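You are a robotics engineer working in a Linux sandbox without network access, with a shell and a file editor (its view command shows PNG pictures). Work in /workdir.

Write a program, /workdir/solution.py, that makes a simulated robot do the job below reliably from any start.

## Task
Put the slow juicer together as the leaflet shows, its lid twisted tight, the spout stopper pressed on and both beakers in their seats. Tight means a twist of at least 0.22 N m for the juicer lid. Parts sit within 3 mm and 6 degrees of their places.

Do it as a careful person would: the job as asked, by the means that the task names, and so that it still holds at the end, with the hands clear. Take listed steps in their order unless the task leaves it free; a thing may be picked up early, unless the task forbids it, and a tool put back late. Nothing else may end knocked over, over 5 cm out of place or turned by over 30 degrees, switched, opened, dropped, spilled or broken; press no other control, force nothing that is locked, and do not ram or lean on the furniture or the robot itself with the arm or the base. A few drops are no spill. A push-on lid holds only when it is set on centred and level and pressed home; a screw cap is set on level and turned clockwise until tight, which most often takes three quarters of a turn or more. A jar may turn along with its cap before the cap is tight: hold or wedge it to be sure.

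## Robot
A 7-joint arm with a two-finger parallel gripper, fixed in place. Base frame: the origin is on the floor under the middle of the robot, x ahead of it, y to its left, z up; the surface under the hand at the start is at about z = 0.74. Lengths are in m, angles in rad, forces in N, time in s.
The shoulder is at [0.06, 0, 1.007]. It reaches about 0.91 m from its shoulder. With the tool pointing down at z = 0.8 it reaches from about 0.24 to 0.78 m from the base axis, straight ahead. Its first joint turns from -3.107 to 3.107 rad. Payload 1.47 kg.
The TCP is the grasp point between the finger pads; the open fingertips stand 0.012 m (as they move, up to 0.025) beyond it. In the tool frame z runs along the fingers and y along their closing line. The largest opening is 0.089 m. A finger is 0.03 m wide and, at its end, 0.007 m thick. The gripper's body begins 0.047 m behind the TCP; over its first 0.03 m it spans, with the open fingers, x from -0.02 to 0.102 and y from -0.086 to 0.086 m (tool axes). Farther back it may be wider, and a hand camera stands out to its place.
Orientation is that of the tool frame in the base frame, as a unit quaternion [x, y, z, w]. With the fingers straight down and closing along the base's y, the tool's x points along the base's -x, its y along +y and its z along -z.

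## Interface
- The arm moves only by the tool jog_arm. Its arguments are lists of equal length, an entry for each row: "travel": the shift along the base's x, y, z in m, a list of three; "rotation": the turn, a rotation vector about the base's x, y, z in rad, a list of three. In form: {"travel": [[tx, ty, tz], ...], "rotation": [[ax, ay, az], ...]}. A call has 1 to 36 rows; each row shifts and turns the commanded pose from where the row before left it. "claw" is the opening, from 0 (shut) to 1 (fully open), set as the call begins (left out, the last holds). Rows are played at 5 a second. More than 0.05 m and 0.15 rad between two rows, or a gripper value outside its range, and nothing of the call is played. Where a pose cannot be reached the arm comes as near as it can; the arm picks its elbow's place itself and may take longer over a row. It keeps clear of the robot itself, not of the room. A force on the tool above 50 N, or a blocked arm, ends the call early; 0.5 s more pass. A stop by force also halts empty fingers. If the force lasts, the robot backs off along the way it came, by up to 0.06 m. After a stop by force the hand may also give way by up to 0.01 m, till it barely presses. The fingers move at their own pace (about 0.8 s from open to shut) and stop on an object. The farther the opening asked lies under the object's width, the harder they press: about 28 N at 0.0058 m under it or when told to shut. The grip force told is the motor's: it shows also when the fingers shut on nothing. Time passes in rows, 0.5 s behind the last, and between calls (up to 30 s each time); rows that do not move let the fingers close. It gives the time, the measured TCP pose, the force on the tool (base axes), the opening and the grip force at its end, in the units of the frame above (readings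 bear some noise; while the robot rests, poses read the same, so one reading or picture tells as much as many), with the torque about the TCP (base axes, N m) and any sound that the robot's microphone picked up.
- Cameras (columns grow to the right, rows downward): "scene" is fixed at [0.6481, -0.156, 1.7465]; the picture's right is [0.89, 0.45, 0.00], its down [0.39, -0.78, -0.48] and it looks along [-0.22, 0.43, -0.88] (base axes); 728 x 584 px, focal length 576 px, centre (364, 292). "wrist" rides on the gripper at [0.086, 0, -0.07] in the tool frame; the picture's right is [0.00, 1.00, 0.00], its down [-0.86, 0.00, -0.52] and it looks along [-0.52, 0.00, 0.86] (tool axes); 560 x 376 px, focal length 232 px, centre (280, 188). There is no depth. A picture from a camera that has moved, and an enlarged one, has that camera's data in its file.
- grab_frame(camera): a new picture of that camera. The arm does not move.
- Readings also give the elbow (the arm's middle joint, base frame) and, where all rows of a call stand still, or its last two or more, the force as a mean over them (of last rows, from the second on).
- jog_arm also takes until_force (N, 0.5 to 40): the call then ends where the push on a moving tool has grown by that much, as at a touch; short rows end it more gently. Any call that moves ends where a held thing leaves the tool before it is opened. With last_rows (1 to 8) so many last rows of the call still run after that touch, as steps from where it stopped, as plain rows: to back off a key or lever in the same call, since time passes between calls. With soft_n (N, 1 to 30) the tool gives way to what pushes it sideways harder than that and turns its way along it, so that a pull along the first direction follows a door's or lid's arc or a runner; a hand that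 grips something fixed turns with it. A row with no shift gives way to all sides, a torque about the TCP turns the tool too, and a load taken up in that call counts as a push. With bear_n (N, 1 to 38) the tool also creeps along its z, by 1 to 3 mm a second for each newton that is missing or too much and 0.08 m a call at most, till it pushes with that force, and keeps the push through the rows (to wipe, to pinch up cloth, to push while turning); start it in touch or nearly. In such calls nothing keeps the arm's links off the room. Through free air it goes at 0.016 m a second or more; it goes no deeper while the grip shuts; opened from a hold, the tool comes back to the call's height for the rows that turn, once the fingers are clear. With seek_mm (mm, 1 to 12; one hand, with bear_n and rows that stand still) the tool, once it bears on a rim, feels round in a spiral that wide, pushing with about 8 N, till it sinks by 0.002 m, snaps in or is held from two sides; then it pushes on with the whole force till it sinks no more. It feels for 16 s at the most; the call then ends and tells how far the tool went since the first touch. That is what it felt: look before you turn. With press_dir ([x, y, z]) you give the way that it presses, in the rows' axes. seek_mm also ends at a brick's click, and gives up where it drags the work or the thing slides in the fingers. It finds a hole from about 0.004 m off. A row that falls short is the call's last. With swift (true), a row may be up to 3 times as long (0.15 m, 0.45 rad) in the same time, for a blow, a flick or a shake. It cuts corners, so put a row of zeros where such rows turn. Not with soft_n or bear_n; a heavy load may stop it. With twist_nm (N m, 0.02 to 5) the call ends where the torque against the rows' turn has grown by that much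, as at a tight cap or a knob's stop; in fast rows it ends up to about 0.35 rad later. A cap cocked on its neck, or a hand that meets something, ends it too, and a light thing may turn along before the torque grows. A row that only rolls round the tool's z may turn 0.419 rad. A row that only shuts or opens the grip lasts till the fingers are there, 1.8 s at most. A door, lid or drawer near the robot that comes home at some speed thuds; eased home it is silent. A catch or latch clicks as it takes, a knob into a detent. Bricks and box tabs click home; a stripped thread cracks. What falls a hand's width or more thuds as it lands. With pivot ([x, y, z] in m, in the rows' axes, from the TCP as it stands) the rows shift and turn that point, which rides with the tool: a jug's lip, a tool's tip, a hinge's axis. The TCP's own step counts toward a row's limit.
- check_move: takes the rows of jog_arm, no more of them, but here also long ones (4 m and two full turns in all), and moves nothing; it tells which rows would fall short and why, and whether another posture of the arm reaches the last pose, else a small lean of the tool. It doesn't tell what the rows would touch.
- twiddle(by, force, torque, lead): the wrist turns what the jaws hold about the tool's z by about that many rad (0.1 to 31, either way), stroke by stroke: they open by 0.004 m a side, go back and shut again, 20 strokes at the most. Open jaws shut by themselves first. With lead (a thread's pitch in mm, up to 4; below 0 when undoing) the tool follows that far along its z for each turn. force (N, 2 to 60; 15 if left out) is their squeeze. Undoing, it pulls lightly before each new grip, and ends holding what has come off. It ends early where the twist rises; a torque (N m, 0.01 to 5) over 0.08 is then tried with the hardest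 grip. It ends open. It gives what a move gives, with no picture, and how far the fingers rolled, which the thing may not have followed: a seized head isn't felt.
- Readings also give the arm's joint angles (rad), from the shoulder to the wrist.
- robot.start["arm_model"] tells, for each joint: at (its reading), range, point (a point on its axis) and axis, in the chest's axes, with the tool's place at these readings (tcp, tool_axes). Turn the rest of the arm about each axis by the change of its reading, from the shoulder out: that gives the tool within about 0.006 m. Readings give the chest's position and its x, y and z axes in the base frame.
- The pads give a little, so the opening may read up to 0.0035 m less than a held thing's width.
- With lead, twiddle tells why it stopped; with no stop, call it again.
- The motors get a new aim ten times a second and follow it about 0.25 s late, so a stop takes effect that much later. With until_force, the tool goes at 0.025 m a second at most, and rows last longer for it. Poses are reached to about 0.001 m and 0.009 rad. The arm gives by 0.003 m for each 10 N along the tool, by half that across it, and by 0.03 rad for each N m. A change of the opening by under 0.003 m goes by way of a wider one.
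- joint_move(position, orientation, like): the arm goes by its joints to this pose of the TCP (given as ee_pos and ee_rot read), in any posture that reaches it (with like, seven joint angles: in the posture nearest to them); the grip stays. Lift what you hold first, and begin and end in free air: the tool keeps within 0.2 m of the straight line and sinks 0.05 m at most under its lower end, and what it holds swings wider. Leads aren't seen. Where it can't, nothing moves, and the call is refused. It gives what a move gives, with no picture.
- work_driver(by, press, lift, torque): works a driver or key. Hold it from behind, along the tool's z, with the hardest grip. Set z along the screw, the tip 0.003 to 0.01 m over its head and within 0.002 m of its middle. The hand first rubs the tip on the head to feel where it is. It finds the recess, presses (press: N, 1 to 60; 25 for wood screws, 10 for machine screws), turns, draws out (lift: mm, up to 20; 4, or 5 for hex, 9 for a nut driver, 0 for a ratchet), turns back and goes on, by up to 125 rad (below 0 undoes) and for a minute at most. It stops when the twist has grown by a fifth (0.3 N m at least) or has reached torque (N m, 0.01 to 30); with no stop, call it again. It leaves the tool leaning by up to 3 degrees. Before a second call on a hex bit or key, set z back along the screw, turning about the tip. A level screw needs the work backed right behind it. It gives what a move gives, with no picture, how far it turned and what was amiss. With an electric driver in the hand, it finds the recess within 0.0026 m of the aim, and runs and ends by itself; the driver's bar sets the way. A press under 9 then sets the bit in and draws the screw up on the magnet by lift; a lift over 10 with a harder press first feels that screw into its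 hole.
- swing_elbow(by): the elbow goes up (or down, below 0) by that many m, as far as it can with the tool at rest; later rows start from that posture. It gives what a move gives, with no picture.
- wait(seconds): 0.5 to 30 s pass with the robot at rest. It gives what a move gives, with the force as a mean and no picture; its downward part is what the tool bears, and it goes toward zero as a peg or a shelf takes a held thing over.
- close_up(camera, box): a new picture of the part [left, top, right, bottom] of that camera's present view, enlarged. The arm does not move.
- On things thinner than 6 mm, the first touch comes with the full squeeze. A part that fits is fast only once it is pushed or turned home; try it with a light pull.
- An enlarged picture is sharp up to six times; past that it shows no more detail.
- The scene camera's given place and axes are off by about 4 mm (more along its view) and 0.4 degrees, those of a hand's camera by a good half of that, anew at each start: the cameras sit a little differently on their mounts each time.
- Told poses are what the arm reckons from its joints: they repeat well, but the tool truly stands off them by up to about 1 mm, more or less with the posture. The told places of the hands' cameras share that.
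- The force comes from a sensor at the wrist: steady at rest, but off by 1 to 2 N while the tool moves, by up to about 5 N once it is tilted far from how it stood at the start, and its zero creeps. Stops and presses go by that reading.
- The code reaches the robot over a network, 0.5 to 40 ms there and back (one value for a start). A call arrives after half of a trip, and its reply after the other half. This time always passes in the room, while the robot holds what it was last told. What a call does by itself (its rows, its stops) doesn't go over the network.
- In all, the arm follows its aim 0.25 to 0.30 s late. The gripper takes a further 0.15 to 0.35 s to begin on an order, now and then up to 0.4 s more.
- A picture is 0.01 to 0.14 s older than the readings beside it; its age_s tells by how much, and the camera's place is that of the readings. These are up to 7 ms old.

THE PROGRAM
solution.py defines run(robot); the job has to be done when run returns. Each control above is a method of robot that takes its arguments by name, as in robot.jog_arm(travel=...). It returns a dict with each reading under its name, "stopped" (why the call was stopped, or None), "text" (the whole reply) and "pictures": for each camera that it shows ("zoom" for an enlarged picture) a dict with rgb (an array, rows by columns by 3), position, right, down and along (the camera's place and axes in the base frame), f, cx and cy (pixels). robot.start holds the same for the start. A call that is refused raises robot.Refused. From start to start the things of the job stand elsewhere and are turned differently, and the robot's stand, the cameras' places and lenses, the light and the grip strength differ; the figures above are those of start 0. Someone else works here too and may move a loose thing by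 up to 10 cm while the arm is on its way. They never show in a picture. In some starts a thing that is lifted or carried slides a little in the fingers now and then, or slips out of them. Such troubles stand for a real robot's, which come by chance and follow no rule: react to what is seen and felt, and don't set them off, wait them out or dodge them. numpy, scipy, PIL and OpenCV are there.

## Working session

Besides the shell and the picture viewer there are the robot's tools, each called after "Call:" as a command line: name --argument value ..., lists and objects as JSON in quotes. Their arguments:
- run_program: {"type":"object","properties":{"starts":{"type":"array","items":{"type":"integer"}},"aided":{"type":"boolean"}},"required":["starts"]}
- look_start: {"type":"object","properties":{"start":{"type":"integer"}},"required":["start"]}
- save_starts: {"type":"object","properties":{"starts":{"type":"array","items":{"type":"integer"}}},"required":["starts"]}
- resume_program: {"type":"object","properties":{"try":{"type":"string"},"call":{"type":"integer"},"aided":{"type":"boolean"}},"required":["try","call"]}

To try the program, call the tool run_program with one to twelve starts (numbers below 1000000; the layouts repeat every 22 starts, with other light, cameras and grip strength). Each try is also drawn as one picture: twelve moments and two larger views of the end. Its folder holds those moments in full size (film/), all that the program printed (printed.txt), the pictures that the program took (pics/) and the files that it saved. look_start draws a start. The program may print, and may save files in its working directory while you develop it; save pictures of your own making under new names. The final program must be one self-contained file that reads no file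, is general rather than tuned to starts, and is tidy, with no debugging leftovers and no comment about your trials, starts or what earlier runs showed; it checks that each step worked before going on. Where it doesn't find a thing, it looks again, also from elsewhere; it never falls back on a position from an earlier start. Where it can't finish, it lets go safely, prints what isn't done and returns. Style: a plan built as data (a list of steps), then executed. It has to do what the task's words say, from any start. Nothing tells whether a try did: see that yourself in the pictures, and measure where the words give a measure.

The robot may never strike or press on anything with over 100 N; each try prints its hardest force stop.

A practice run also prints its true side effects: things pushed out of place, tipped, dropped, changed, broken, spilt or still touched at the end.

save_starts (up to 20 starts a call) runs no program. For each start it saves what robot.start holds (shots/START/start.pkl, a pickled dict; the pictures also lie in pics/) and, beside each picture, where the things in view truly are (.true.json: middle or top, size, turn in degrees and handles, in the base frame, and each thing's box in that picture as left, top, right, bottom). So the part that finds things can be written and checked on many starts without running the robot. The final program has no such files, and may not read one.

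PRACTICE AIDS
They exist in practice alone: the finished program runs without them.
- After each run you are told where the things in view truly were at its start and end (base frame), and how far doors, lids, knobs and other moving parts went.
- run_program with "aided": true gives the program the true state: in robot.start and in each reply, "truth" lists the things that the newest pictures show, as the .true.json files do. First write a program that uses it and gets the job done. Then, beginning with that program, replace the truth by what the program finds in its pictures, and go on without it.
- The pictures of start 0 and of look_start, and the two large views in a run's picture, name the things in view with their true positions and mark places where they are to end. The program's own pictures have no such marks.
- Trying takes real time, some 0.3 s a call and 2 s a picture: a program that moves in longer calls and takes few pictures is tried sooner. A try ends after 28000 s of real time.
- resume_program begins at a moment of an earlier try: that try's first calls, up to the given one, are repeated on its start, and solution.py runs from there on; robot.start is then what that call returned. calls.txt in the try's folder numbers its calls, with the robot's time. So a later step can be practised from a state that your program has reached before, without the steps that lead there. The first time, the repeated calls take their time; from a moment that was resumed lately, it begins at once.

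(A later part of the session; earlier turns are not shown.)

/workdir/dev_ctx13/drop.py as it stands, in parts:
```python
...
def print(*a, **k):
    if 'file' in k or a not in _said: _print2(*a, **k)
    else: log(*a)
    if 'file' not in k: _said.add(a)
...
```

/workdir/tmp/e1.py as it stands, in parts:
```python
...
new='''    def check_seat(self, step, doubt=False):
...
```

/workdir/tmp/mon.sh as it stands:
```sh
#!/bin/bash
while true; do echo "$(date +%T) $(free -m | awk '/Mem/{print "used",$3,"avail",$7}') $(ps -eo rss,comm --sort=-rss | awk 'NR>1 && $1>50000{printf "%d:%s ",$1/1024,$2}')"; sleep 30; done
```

View /workdir/runs/046_start134/film.png

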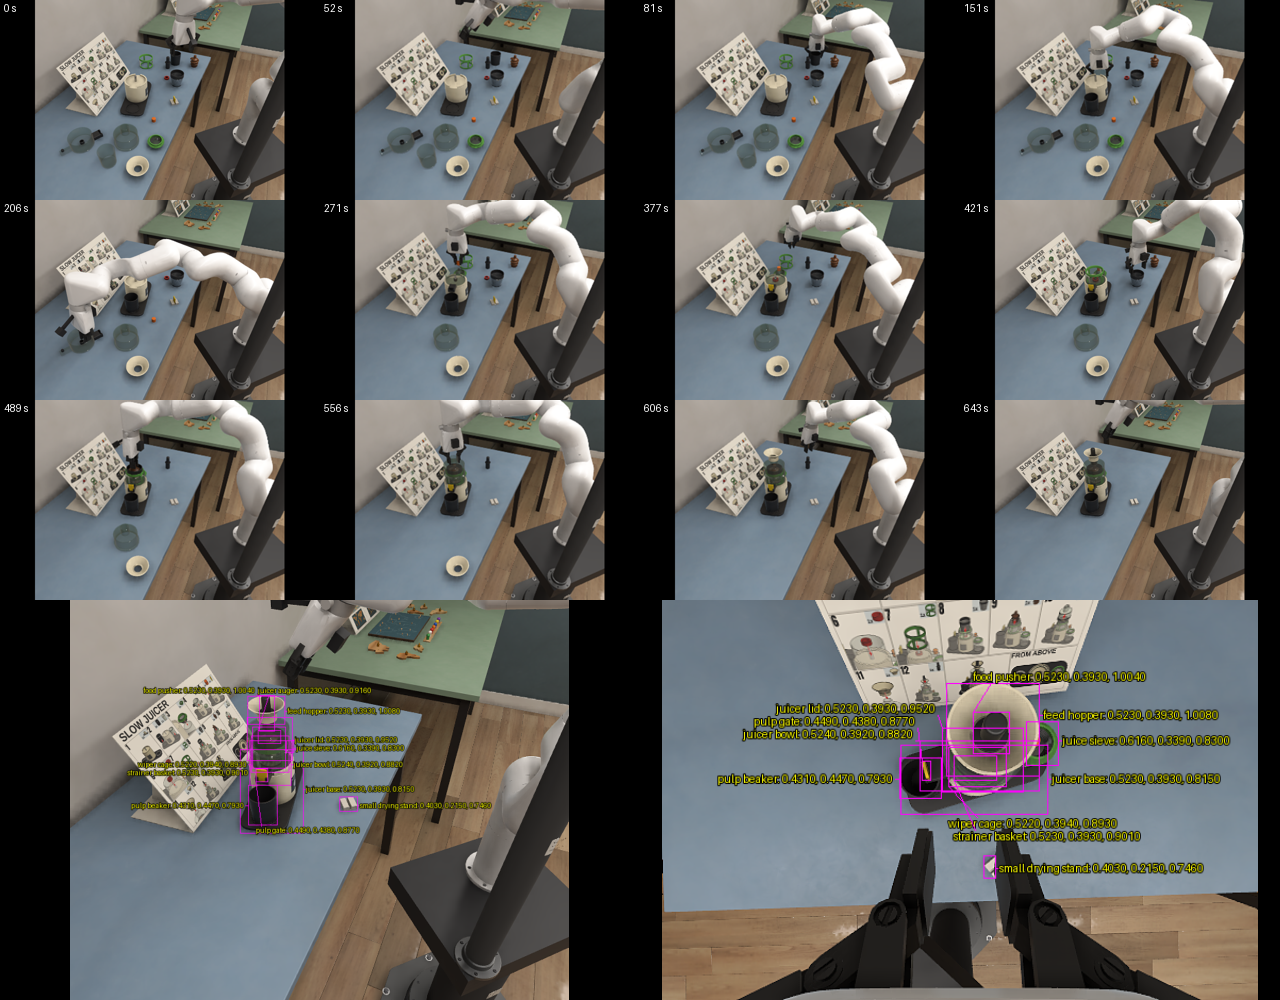

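View /workdir/tmp/m134.png

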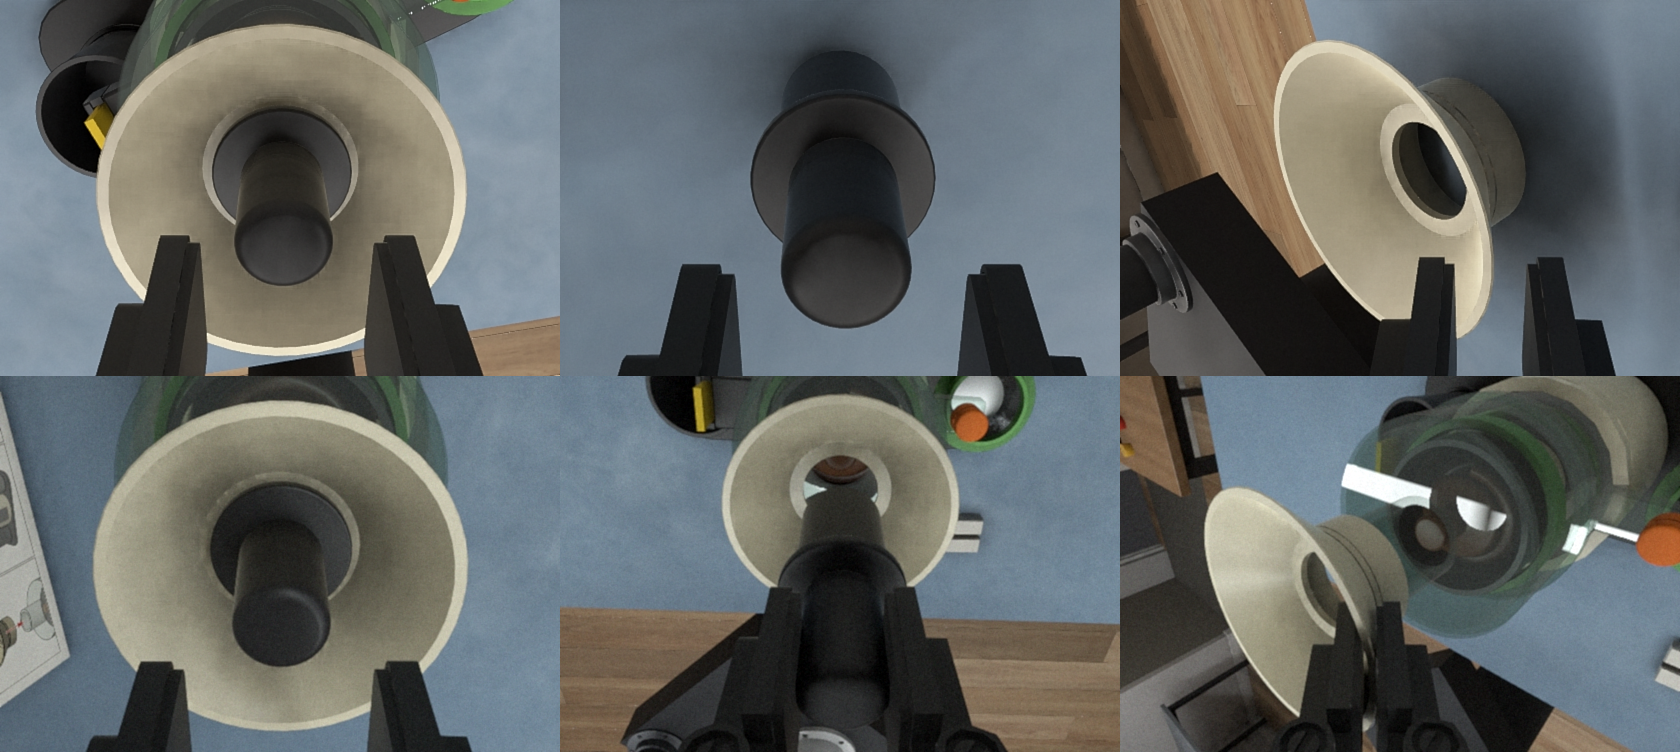

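Call:
run_program --starts '[140,141,142,143,144,145]'

```text
start 140: the program ran to its end; ended at 795 s after 464 calls; force stops 0; side effects: none; picture: runs/047_start140/film.png
truly, at the start (base frame, m): juicer base middle [0.41, 0.539, 0.815], turned -47.0 degrees; juice beaker middle [0.166, 0.796, 0.78], turned -135.0 degrees; pulp beaker middle [0.669, 0.133, 0.78], turned 27.0 degrees; juice sieve middle [0.237, 0.515, 0.755], turned 112.0 degrees; juicer bowl middle [0.296, 0.756, 0.767], turned 48.0 degrees; pulp gate middle [0.266, 0.381, 0.762], turned -30.0 degrees; sealing ring middle [0.384, 0.268, 0.746], turned 171.0 degrees; wiper cage middle [0.632, 0.433, 0.773], turned -124.0 degrees; strainer basket middle [0.556, 0.332, 0.781], turned 31.0 degrees; juicer auger middle [0.481, 0.207, 0.782], turned 18.0 degrees; feed hopper middle [0.027, 0.777, 0.76], turned -32.0 degrees; food pusher middle [0.706, 0.307, 0.783], turned -34.0 degrees; spout stopper middle [0.356, 0.441, 0.75], turned 110.0 degrees; juicer lid middle [0.141, 0.611, 0.79], turned 35.0 degrees; small drying stand middle [0.266, 0.381, 0.746], turned -30.0 degrees
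truly, at the end (base frame, m): juicer base middle [0.41, 0.539, 0.815], turned -47.0 degrees; juice beaker middle [0.482, 0.46, 0.793], turned -107.0 degrees; pulp beaker middle [0.338, 0.616, 0.793], turned 130.0 degrees; juice sieve middle [0.482, 0.461, 0.83], turned 141.0 degrees; juicer bowl middle [0.411, 0.538, 0.882], turned -48.0 degrees; pulp gate middle [0.353, 0.604, 0.877], turned 42.0 degrees; wiper cage middle [0.41, 0.54, 0.893], turned -142.0 degrees; strainer basket middle [0.41, 0.539, 0.901], turned 47.0 degrees; juicer auger middle [0.409, 0.538, 0.916], turned 45.0 degrees; feed hopper middle [0.41, 0.539, 1.008], turned -41.0 degrees; food pusher middle [0.41, 0.539, 1.004], turned 6.0 degrees; spout stopper middle [0.466, 0.476, 0.881], turned 91.0 degrees; juicer lid middle [0.41, 0.539, 0.952], turned -172.0 degrees; small drying stand middle [0.267, 0.381, 0.746], turned -30.0 degrees
set in pusher: stopped in row 13: the held thing left the tool
The juicer is put together.

start 141: the program ran to its end; ended at 656 s after 415 calls; force stops 0; side effects: none; picture: runs/047_start141/film.png
truly, at the start (base frame, m): juicer base middle [0.485, 0.333, 0.815], turned -45.0 degrees; juice beaker middle [0.157, 0.75, 0.78], turned 19.0 degrees; pulp beaker middle [0.776, 0.077, 0.78], turned 99.0 degrees; juice sieve middle [0.315, 0.289, 0.755], turned 101.0 degrees; juicer bowl middle [0.311, 0.636, 0.767], turned -57.0 degrees; pulp gate middle [0.424, 0.125, 0.762], turned -35.0 degrees; sealing ring middle [0.601, 0.053, 0.746], turned 96.0 degrees; wiper cage middle [0.646, 0.167, 0.773], turned 131.0 degrees; strainer basket middle [0.801, 0.237, 0.781], turned -178.0 degrees; juicer auger middle [0.54,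 -0.001, 0.782], turned 43.0 degrees; feed hopper middle [0.052, 0.649, 0.76], turned -115.0 degrees; food pusher middle [0.483, 0.173, 0.783], turned 33.0 degrees; spout stopper middle [0.684, 0.29, 0.75], turned 83.0 degrees; juicer lid middle [0.216, 0.435, 0.79], turned -64.0 degrees; small drying stand middle [0.424, 0.125, 0.746], turned -35.0 degrees
truly, at the end (base frame, m): juicer base middle [0.485, 0.333, 0.815], turned -45.0 degrees; juice beaker middle [0.561, 0.258, 0.793], turned 63.0 degrees; pulp beaker middle [0.411, 0.409, 0.793], turned 83.0 degrees; juice sieve middle [0.561, 0.259, 0.83], turned 11.0 degrees; juicer bowl middle [0.487, 0.332, 0.882], turned -46.0 degrees; pulp gate middle [0.425, 0.396, 0.877], turned 44.0 degrees; wiper cage middle [0.485, 0.334, 0.893], turned 146.0 degrees; strainer basket middle [0.485, 0.334, 0.901], turned -150.0 degrees; juicer auger middle [0.484, 0.333, 0.916], turned 88.0 degrees; feed hopper middle [0.486, 0.333, 1.008], turned -159.0 degrees; food pusher middle [0.486, 0.333, 1.004], turned 64.0 degrees; spout stopper middle [0.544, 0.272, 0.881], turned 6.0 degrees; juicer lid middle [0.485, 0.334, 0.952], turned 91.0 degrees
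The juicer is put together.

start 142: the program ran to its end; ended at 752 s after 441 calls; force stops 0; side effects: none; picture: runs/047_start142/film.png
truly, at the start (base frame, m): juicer base middle [0.541, 0.483, 0.815], turned 150.0 degrees; juice beaker middle [0.103, 0.683, 0.78], turned -162.0 degrees; pulp beaker middle [0.799, 0.067, 0.78], turned 67.0 degrees; juice sieve middle [0.324, 0.422, 0.755], turned 34.0 degrees; juicer bowl middle [0.197, 0.815, 0.767], turned -28.0 degrees; pulp gate middle [0.451, 0.333, 0.762], turned -53.0 degrees; sealing ring middle [0.398, 0.302, 0.746], turned -143.0 degrees; wiper cage middle [0.81, 0.329, 0.773], turned -40.0 degrees; strainer basket middle [0.691, 0.208, 0.781], turned -21.0 degrees; juicer auger middle [0.525, 0.255, 0.782], turned -146.0 degrees; feed hopper middle [0.202, 0.557, 0.76], turned 35.0 degrees; food pusher middle [0.582, 0.132, 0.783], turned 129.0 degrees; spout stopper middle [0.415, 0.409, 0.75], turned -121.0 degrees; juicer lid middle [0.328, 0.611, 0.79], turned -43.0 degrees; small drying stand middle [0.451, 0.333, 0.746], turned -53.0 degrees
truly, at the end (base frame, m): juicer base middle [0.541, 0.483, 0.815], turned 150.0 degrees; juice beaker middle [0.45, 0.535, 0.793], turned -120.0 degrees; pulp beaker middle [0.633, 0.43, 0.793], turned 41.0 degrees; juice sieve middle [0.45, 0.535, 0.83], turned -26.0 degrees; juicer bowl middle [0.539, 0.484, 0.882], turned 150.0 degrees; pulp gate middle [0.616, 0.439, 0.877], turned -121.0 degrees; wiper cage middle [0.541, 0.483, 0.893], turned -39.0 degrees; strainer basket middle [0.541, 0.483, 0.901], turned 9.0 degrees; juicer auger middle [0.541, 0.483, 0.916], turned -131.0 degrees; feed hopper middle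 [0.541, 0.483, 1.008], turned 95.0 degrees; food pusher middle [0.541, 0.483, 1.004], turned 158.0 degrees; spout stopper middle [0.467, 0.526, 0.881], turned -135.0 degrees; juicer lid middle [0.541, 0.483, 0.952], turned 127.0 degrees; small drying stand middle [0.451, 0.333, 0.746], turned -53.0 degrees
The juicer is put together.

start 143: the program ran to its end; ended at 721 s after 441 calls; force stops 0; side effects: none; picture: runs/047_start143/film.png
truly, at the start (base frame, m): juicer base middle [0.482, 0.344, 0.815], turned -38.0 degrees; juice beaker middle [0.015, 0.641, 0.78], turned 140.0 degrees; pulp beaker middle [0.727, -0.005, 0.78], turned 127.0 degrees; juice sieve middle [0.309, 0.31, 0.755], turned -154.0 degrees; juicer bowl middle [0.324, 0.596, 0.767], turned -60.0 degrees; pulp gate middle [0.479, 0.174, 0.762], turned -57.0 degrees; sealing ring middle [0.346, 0.201, 0.746], turned -50.0 degrees; wiper cage middle [0.763, 0.303, 0.773], turned -34.0 degrees; strainer basket middle [0.61, 0.075, 0.781], turned -67.0 degrees; juicer auger middle [0.836, 0.184, 0.782], turned -28.0 degrees; feed hopper middle [0.066, 0.527, 0.76], turned -73.0 degrees; food pusher middle [0.451, 0.096, 0.783], turned -33.0 degrees; spout stopper middle [0.186, 0.311, 0.75], turned 128.0 degrees; juicer lid middle [0.213, 0.427, 0.79], turned -60.0 degrees; small drying stand middle [0.479, 0.174, 0.746], turned -57.0 degrees
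truly, at the end (base frame, m): juicer base middle [0.482, 0.344, 0.815], turned -38.0 degrees; juice beaker middle [0.566, 0.278, 0.793], turned 27.0 degrees; pulp beaker middle [0.398, 0.409, 0.793], turned -105.0 degrees; juice sieve middle [0.567, 0.278, 0.83], turned 127.0 degrees; juicer bowl middle [0.483, 0.343, 0.882], turned -39.0 degrees; pulp gate middle [0.414, 0.4, 0.877], turned 51.0 degrees; wiper cage middle [0.482, 0.345, 0.893], turned 2.0 degrees; strainer basket middle [0.481, 0.344, 0.901], turned -25.0 degrees; juicer auger middle [0.48, 0.345, 0.916], turned -8.0 degrees; feed hopper middle [0.481, 0.344, 1.008], turned -145.0 degrees; food pusher middle [0.481, 0.344, 1.004], turned -13.0 degrees; juicer lid middle [0.482, 0.345, 0.952], turned 93.0 degrees; small drying stand middle [0.48, 0.173, 0.746], turned -57.0 degrees
set in basket: stopped in row 1: the held thing left the tool
The juicer is put together.

start 144: the program ran to its end; ended at 927 s after 516 calls; force stops 0; side effects: none; picture: runs/047_start144/film.png
truly, at the start (base frame, m): juicer base middle [0.374, 0.429, 0.815], turned -44.0 degrees; juice beaker middle [0.093, 0.678, 0.78], turned -129.0 degrees; pulp beaker middle [0.701, 0.183, 0.78], turned 105.0 degrees; juice sieve middle [0.201, 0.411, 0.755], turned 64.0 degrees; juicer bowl middle [0.286, 0.742, 0.767], turned 134.0 degrees; pulp gate middle [0.383, 0.241, 0.762], turned -42.0 degrees; sealing ring middle [0.284, 0.246, 0.746], turned -134.0 degrees; wiper cage middle [0.56, 0.287, 0.773], turned 50.0 degrees; strainer basket middle [0.457, 0.177, 0.781], turned -137.0 degrees; juicer auger middle [0.691, 0.008, 0.782], turned -137.0 degrees; feed hopper middle [0.099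, 0.492, 0.76], turned -33.0 degrees; food pusher middle [0.571, 0.071, 0.783], turned 15.0 degrees; spout stopper middle [0.491, 0.458, 0.75], turned -30.0 degrees; juicer lid middle [0.191, 0.615, 0.79], turned -46.0 degrees; small drying stand middle [0.383, 0.241, 0.746], turned -42.0 degrees
truly, at the end (base frame, m): juicer base middle [0.374, 0.429, 0.815], turned -44.0 degrees; juice beaker middle [0.45, 0.355, 0.793], turned 100.0 degrees; pulp beaker middle [0.298, 0.503, 0.793], turned -159.0 degrees; juice sieve middle [0.45, 0.356, 0.83], turned -26.0 degrees; juicer bowl middle [0.376, 0.428, 0.882], turned -45.0 degrees; pulp gate middle [0.313, 0.491, 0.877], turned 45.0 degrees; wiper cage middle [0.374, 0.429, 0.893], turned 94.0 degrees; strainer basket middle [0.374, 0.429, 0.901], turned -107.0 degrees; juicer auger middle [0.374, 0.43, 0.916], turned -76.0 degrees; feed hopper middle [0.374, 0.429, 1.008], turned -92.0 degrees; food pusher middle [0.374, 0.43, 1.004], turned 5.0 degrees; spout stopper middle [0.435, 0.369, 0.881], turned 120.0 degrees; juicer lid middle [0.374, 0.429, 0.952], turned 124.0 degrees; small drying stand middle [0.382, 0.241, 0.746], turned -42.0 degrees; slow juicer leaflet middle [0.604, 0.567, 0.873], turned -48.0 degrees
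set in cage: stopped in row 9: the held thing left the tool
set in pusher: stopped in row 13: the held thing left the tool
set in pusher: stopped in row 10: the held thing left the tool
The juicer is put together.

start 145: the program ran to its end; ended at 616 s after 392 calls; force stops 0; side effects: none; picture: runs/047_start145/film.png
truly, at the start (base frame, m): juicer base middle [0.479, 0.479, 0.815], turned -53.0 degrees; juice beaker middle [0.116, 0.732, 0.78], turned 69.0 degrees; pulp beaker middle [0.518, 0.124, 0.78], turned -129.0 degrees; juice sieve middle [0.258, 0.432, 0.755], turned -47.0 degrees; juicer bowl middle [0.291, 0.778, 0.767], turned -41.0 degrees; pulp gate middle [0.352, 0.307, 0.762], turned -20.0 degrees; sealing ring middle [0.411, 0.358, 0.746], turned -5.0 degrees; wiper cage middle [0.699, 0.336, 0.773], turned -54.0 degrees; strainer basket middle [0.565, 0.251, 0.781], turned -39.0 degrees; juicer auger middle [0.694, 0.178, 0.782], turned -117.0 degrees; feed hopper middle [-0.002, 0.671, 0.76], turned -45.0 degrees; food pusher middle [0.629, 0.113, 0.783], turned 135.0 degrees; spout stopper middle [0.43, 0.298, 0.75], turned 84.0 degrees; juicer lid middle [0.213, 0.609, 0.79], turned 5.0 degrees; small drying stand middle [0.352, 0.307, 0.746], turned -20.0 degrees
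truly, at the end (base frame, m): juicer base middle [0.479, 0.479, 0.815], turned -53.0 degrees; juice beaker middle [0.543, 0.393, 0.793], turned 82.0 degrees; pulp beaker middle [0.416, 0.563, 0.793], turned -26.0 degrees; juice sieve middle [0.544, 0.394, 0.83], turned -10.0 degrees; juicer bowl middle [0.48, 0.477, 0.882], turned -54.0 degrees; pulp gate middle [0.427, 0.549, 0.877], turned 36.0 degrees; wiper cage middle [0.478, 0.48, 0.893], turned -2.0 degrees; strainer basket middle [0.478, 0.479, 0.901], turned -34.0 degrees; juicer auger middle [0.479, 0.48, 0.916], turned -81.0 degrees; feed hopper middle [0.479, 0.479, 1.008], turned -32.0 degrees; food pusher middle [0.479, 0.48, 1.004], turned 161.0 degrees; spout stopper middle [0.529, 0.41, 0.881], turned -165.0 degrees; juicer lid middle [0.479, 0.479, 0.952], turned 166.0 degrees; small drying stand middle [0.352, 0.307, 0.746], turned -20.0 degrees
The juicer is put together.
```

```bash
cd /workdir; python - <<'E'
from PIL import Image
import glob
P=sorted(glob.glob('runs/046_start134/pics/*_zoom.png'))
sel=[P[-3],P[-2],P[-7],P[-8]]; print(sel)
W=Image.new('RGB',(1400,940))
for j,p in enumerate(sel): W.paste(Image.open(p).convert('RGB').resize((700,470)),(700*(j%2),470*(j//2)))
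W.save('tmp/m134.png')
E
```

```text
['runs/046_start134/pics/429_zoom.png', 'runs/046_start134/pics/432_zoom.png', 'runs/046_start134/pics/404_zoom.png', 'runs/046_start134/pics/401_zoom.png']
```

View /workdir/tmp/m134.png

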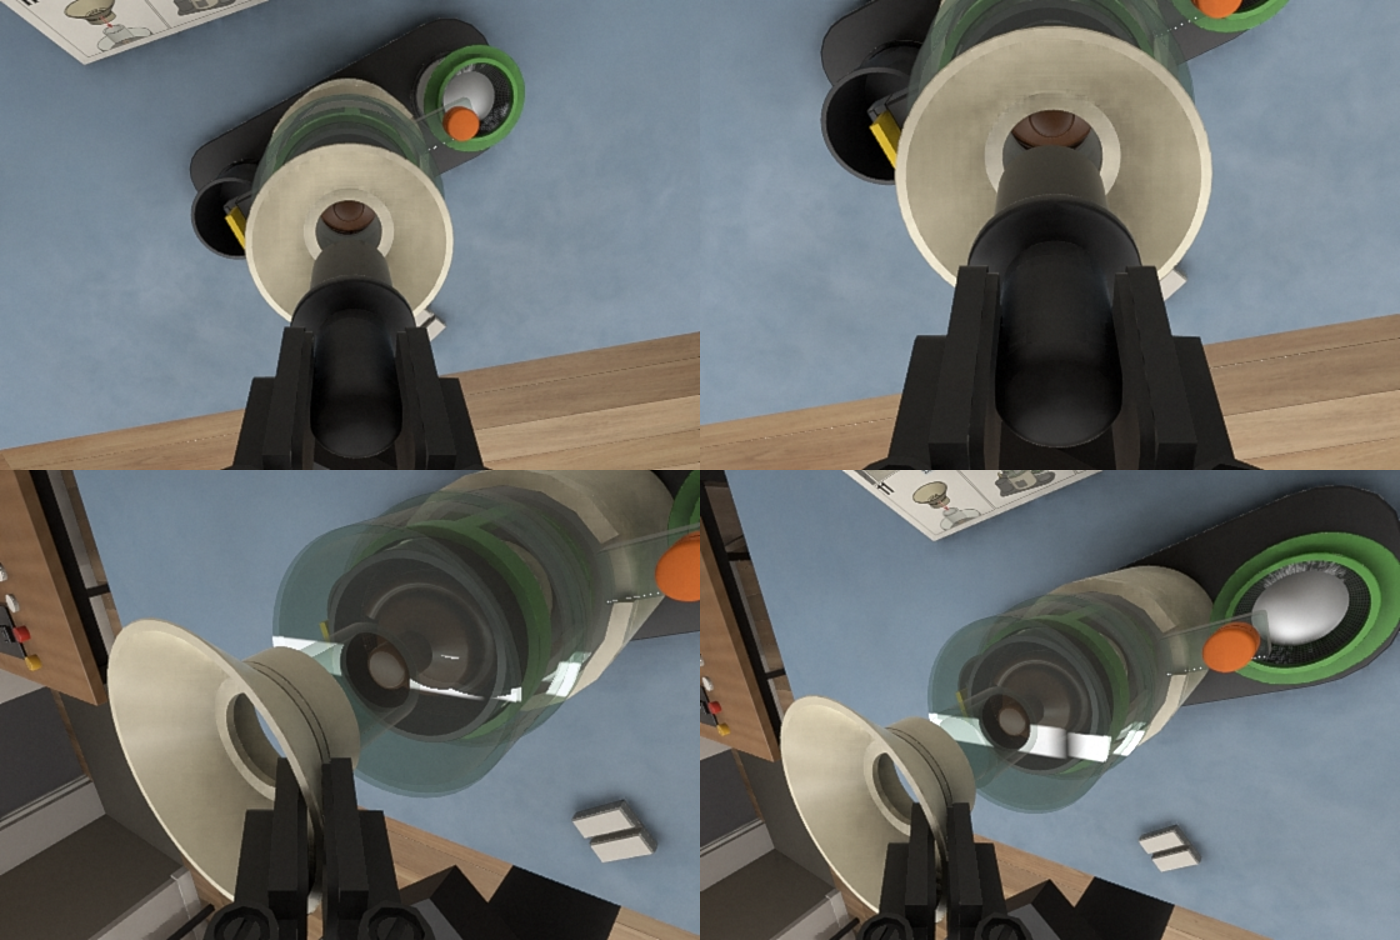

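```bash
cd /workdir; pkill -f mon.sh; cmp solution.py tmp/final_e.py && echo same; grep -nE "open\(|pickle|truth|self\.note|imwrite" solution.py; python -m py_compile solution.py && echo ok; grep -h . runs/04[67]_start*/printed.txt | sort | uniq -c; python - <<'E'
from PIL import Image
import glob
P=sorted(glob.glob('runs/047_start143/pics/*_zoom.png'))
sel=[P[-3],P[-8]]; print(sel)
W=Image.new('RGB',(1400,470))
for j,p in enumerate(sel): W.paste(Image.open(p).convert('RGB').resize((700,470)),(700*j,0))
W.save('tmp/m143.png')
E
```

```text
same
ok
     14 The juicer is put together.
      1 set in basket: stopped in row 1: the held thing left the tool
      1 set in cage: stopped in row 9: the held thing left the tool
      1 set in pusher: stopped in row 10: the held thing left the tool
      2 set in pusher: stopped in row 13: the held thing left the tool
['runs/047_start143/pics/467_zoom.png', 'runs/047_start143/pics/443_zoom.png']
```

View /workdir/tmp/m143.png

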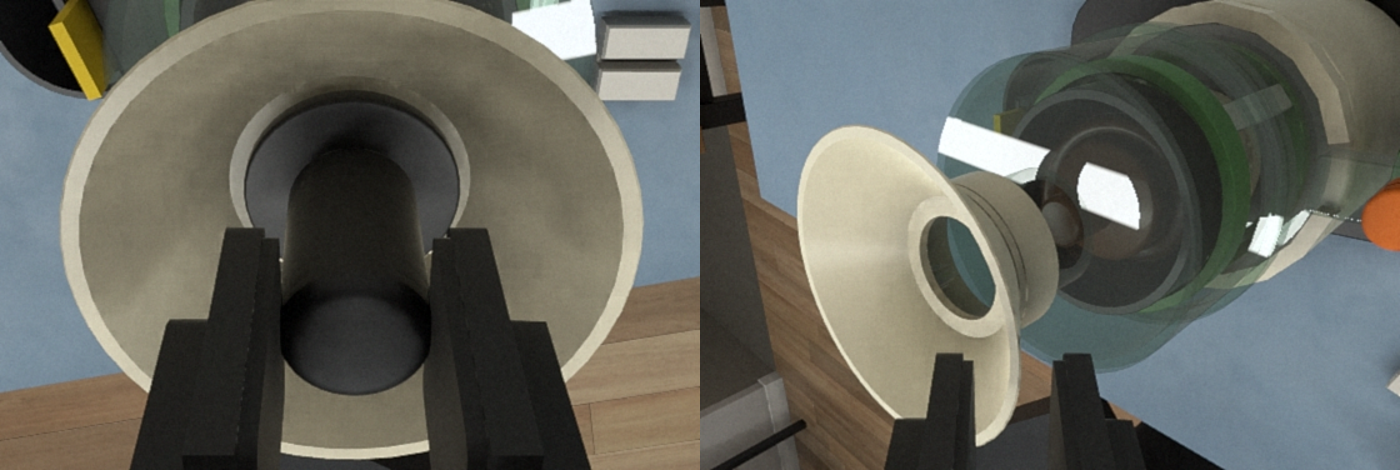

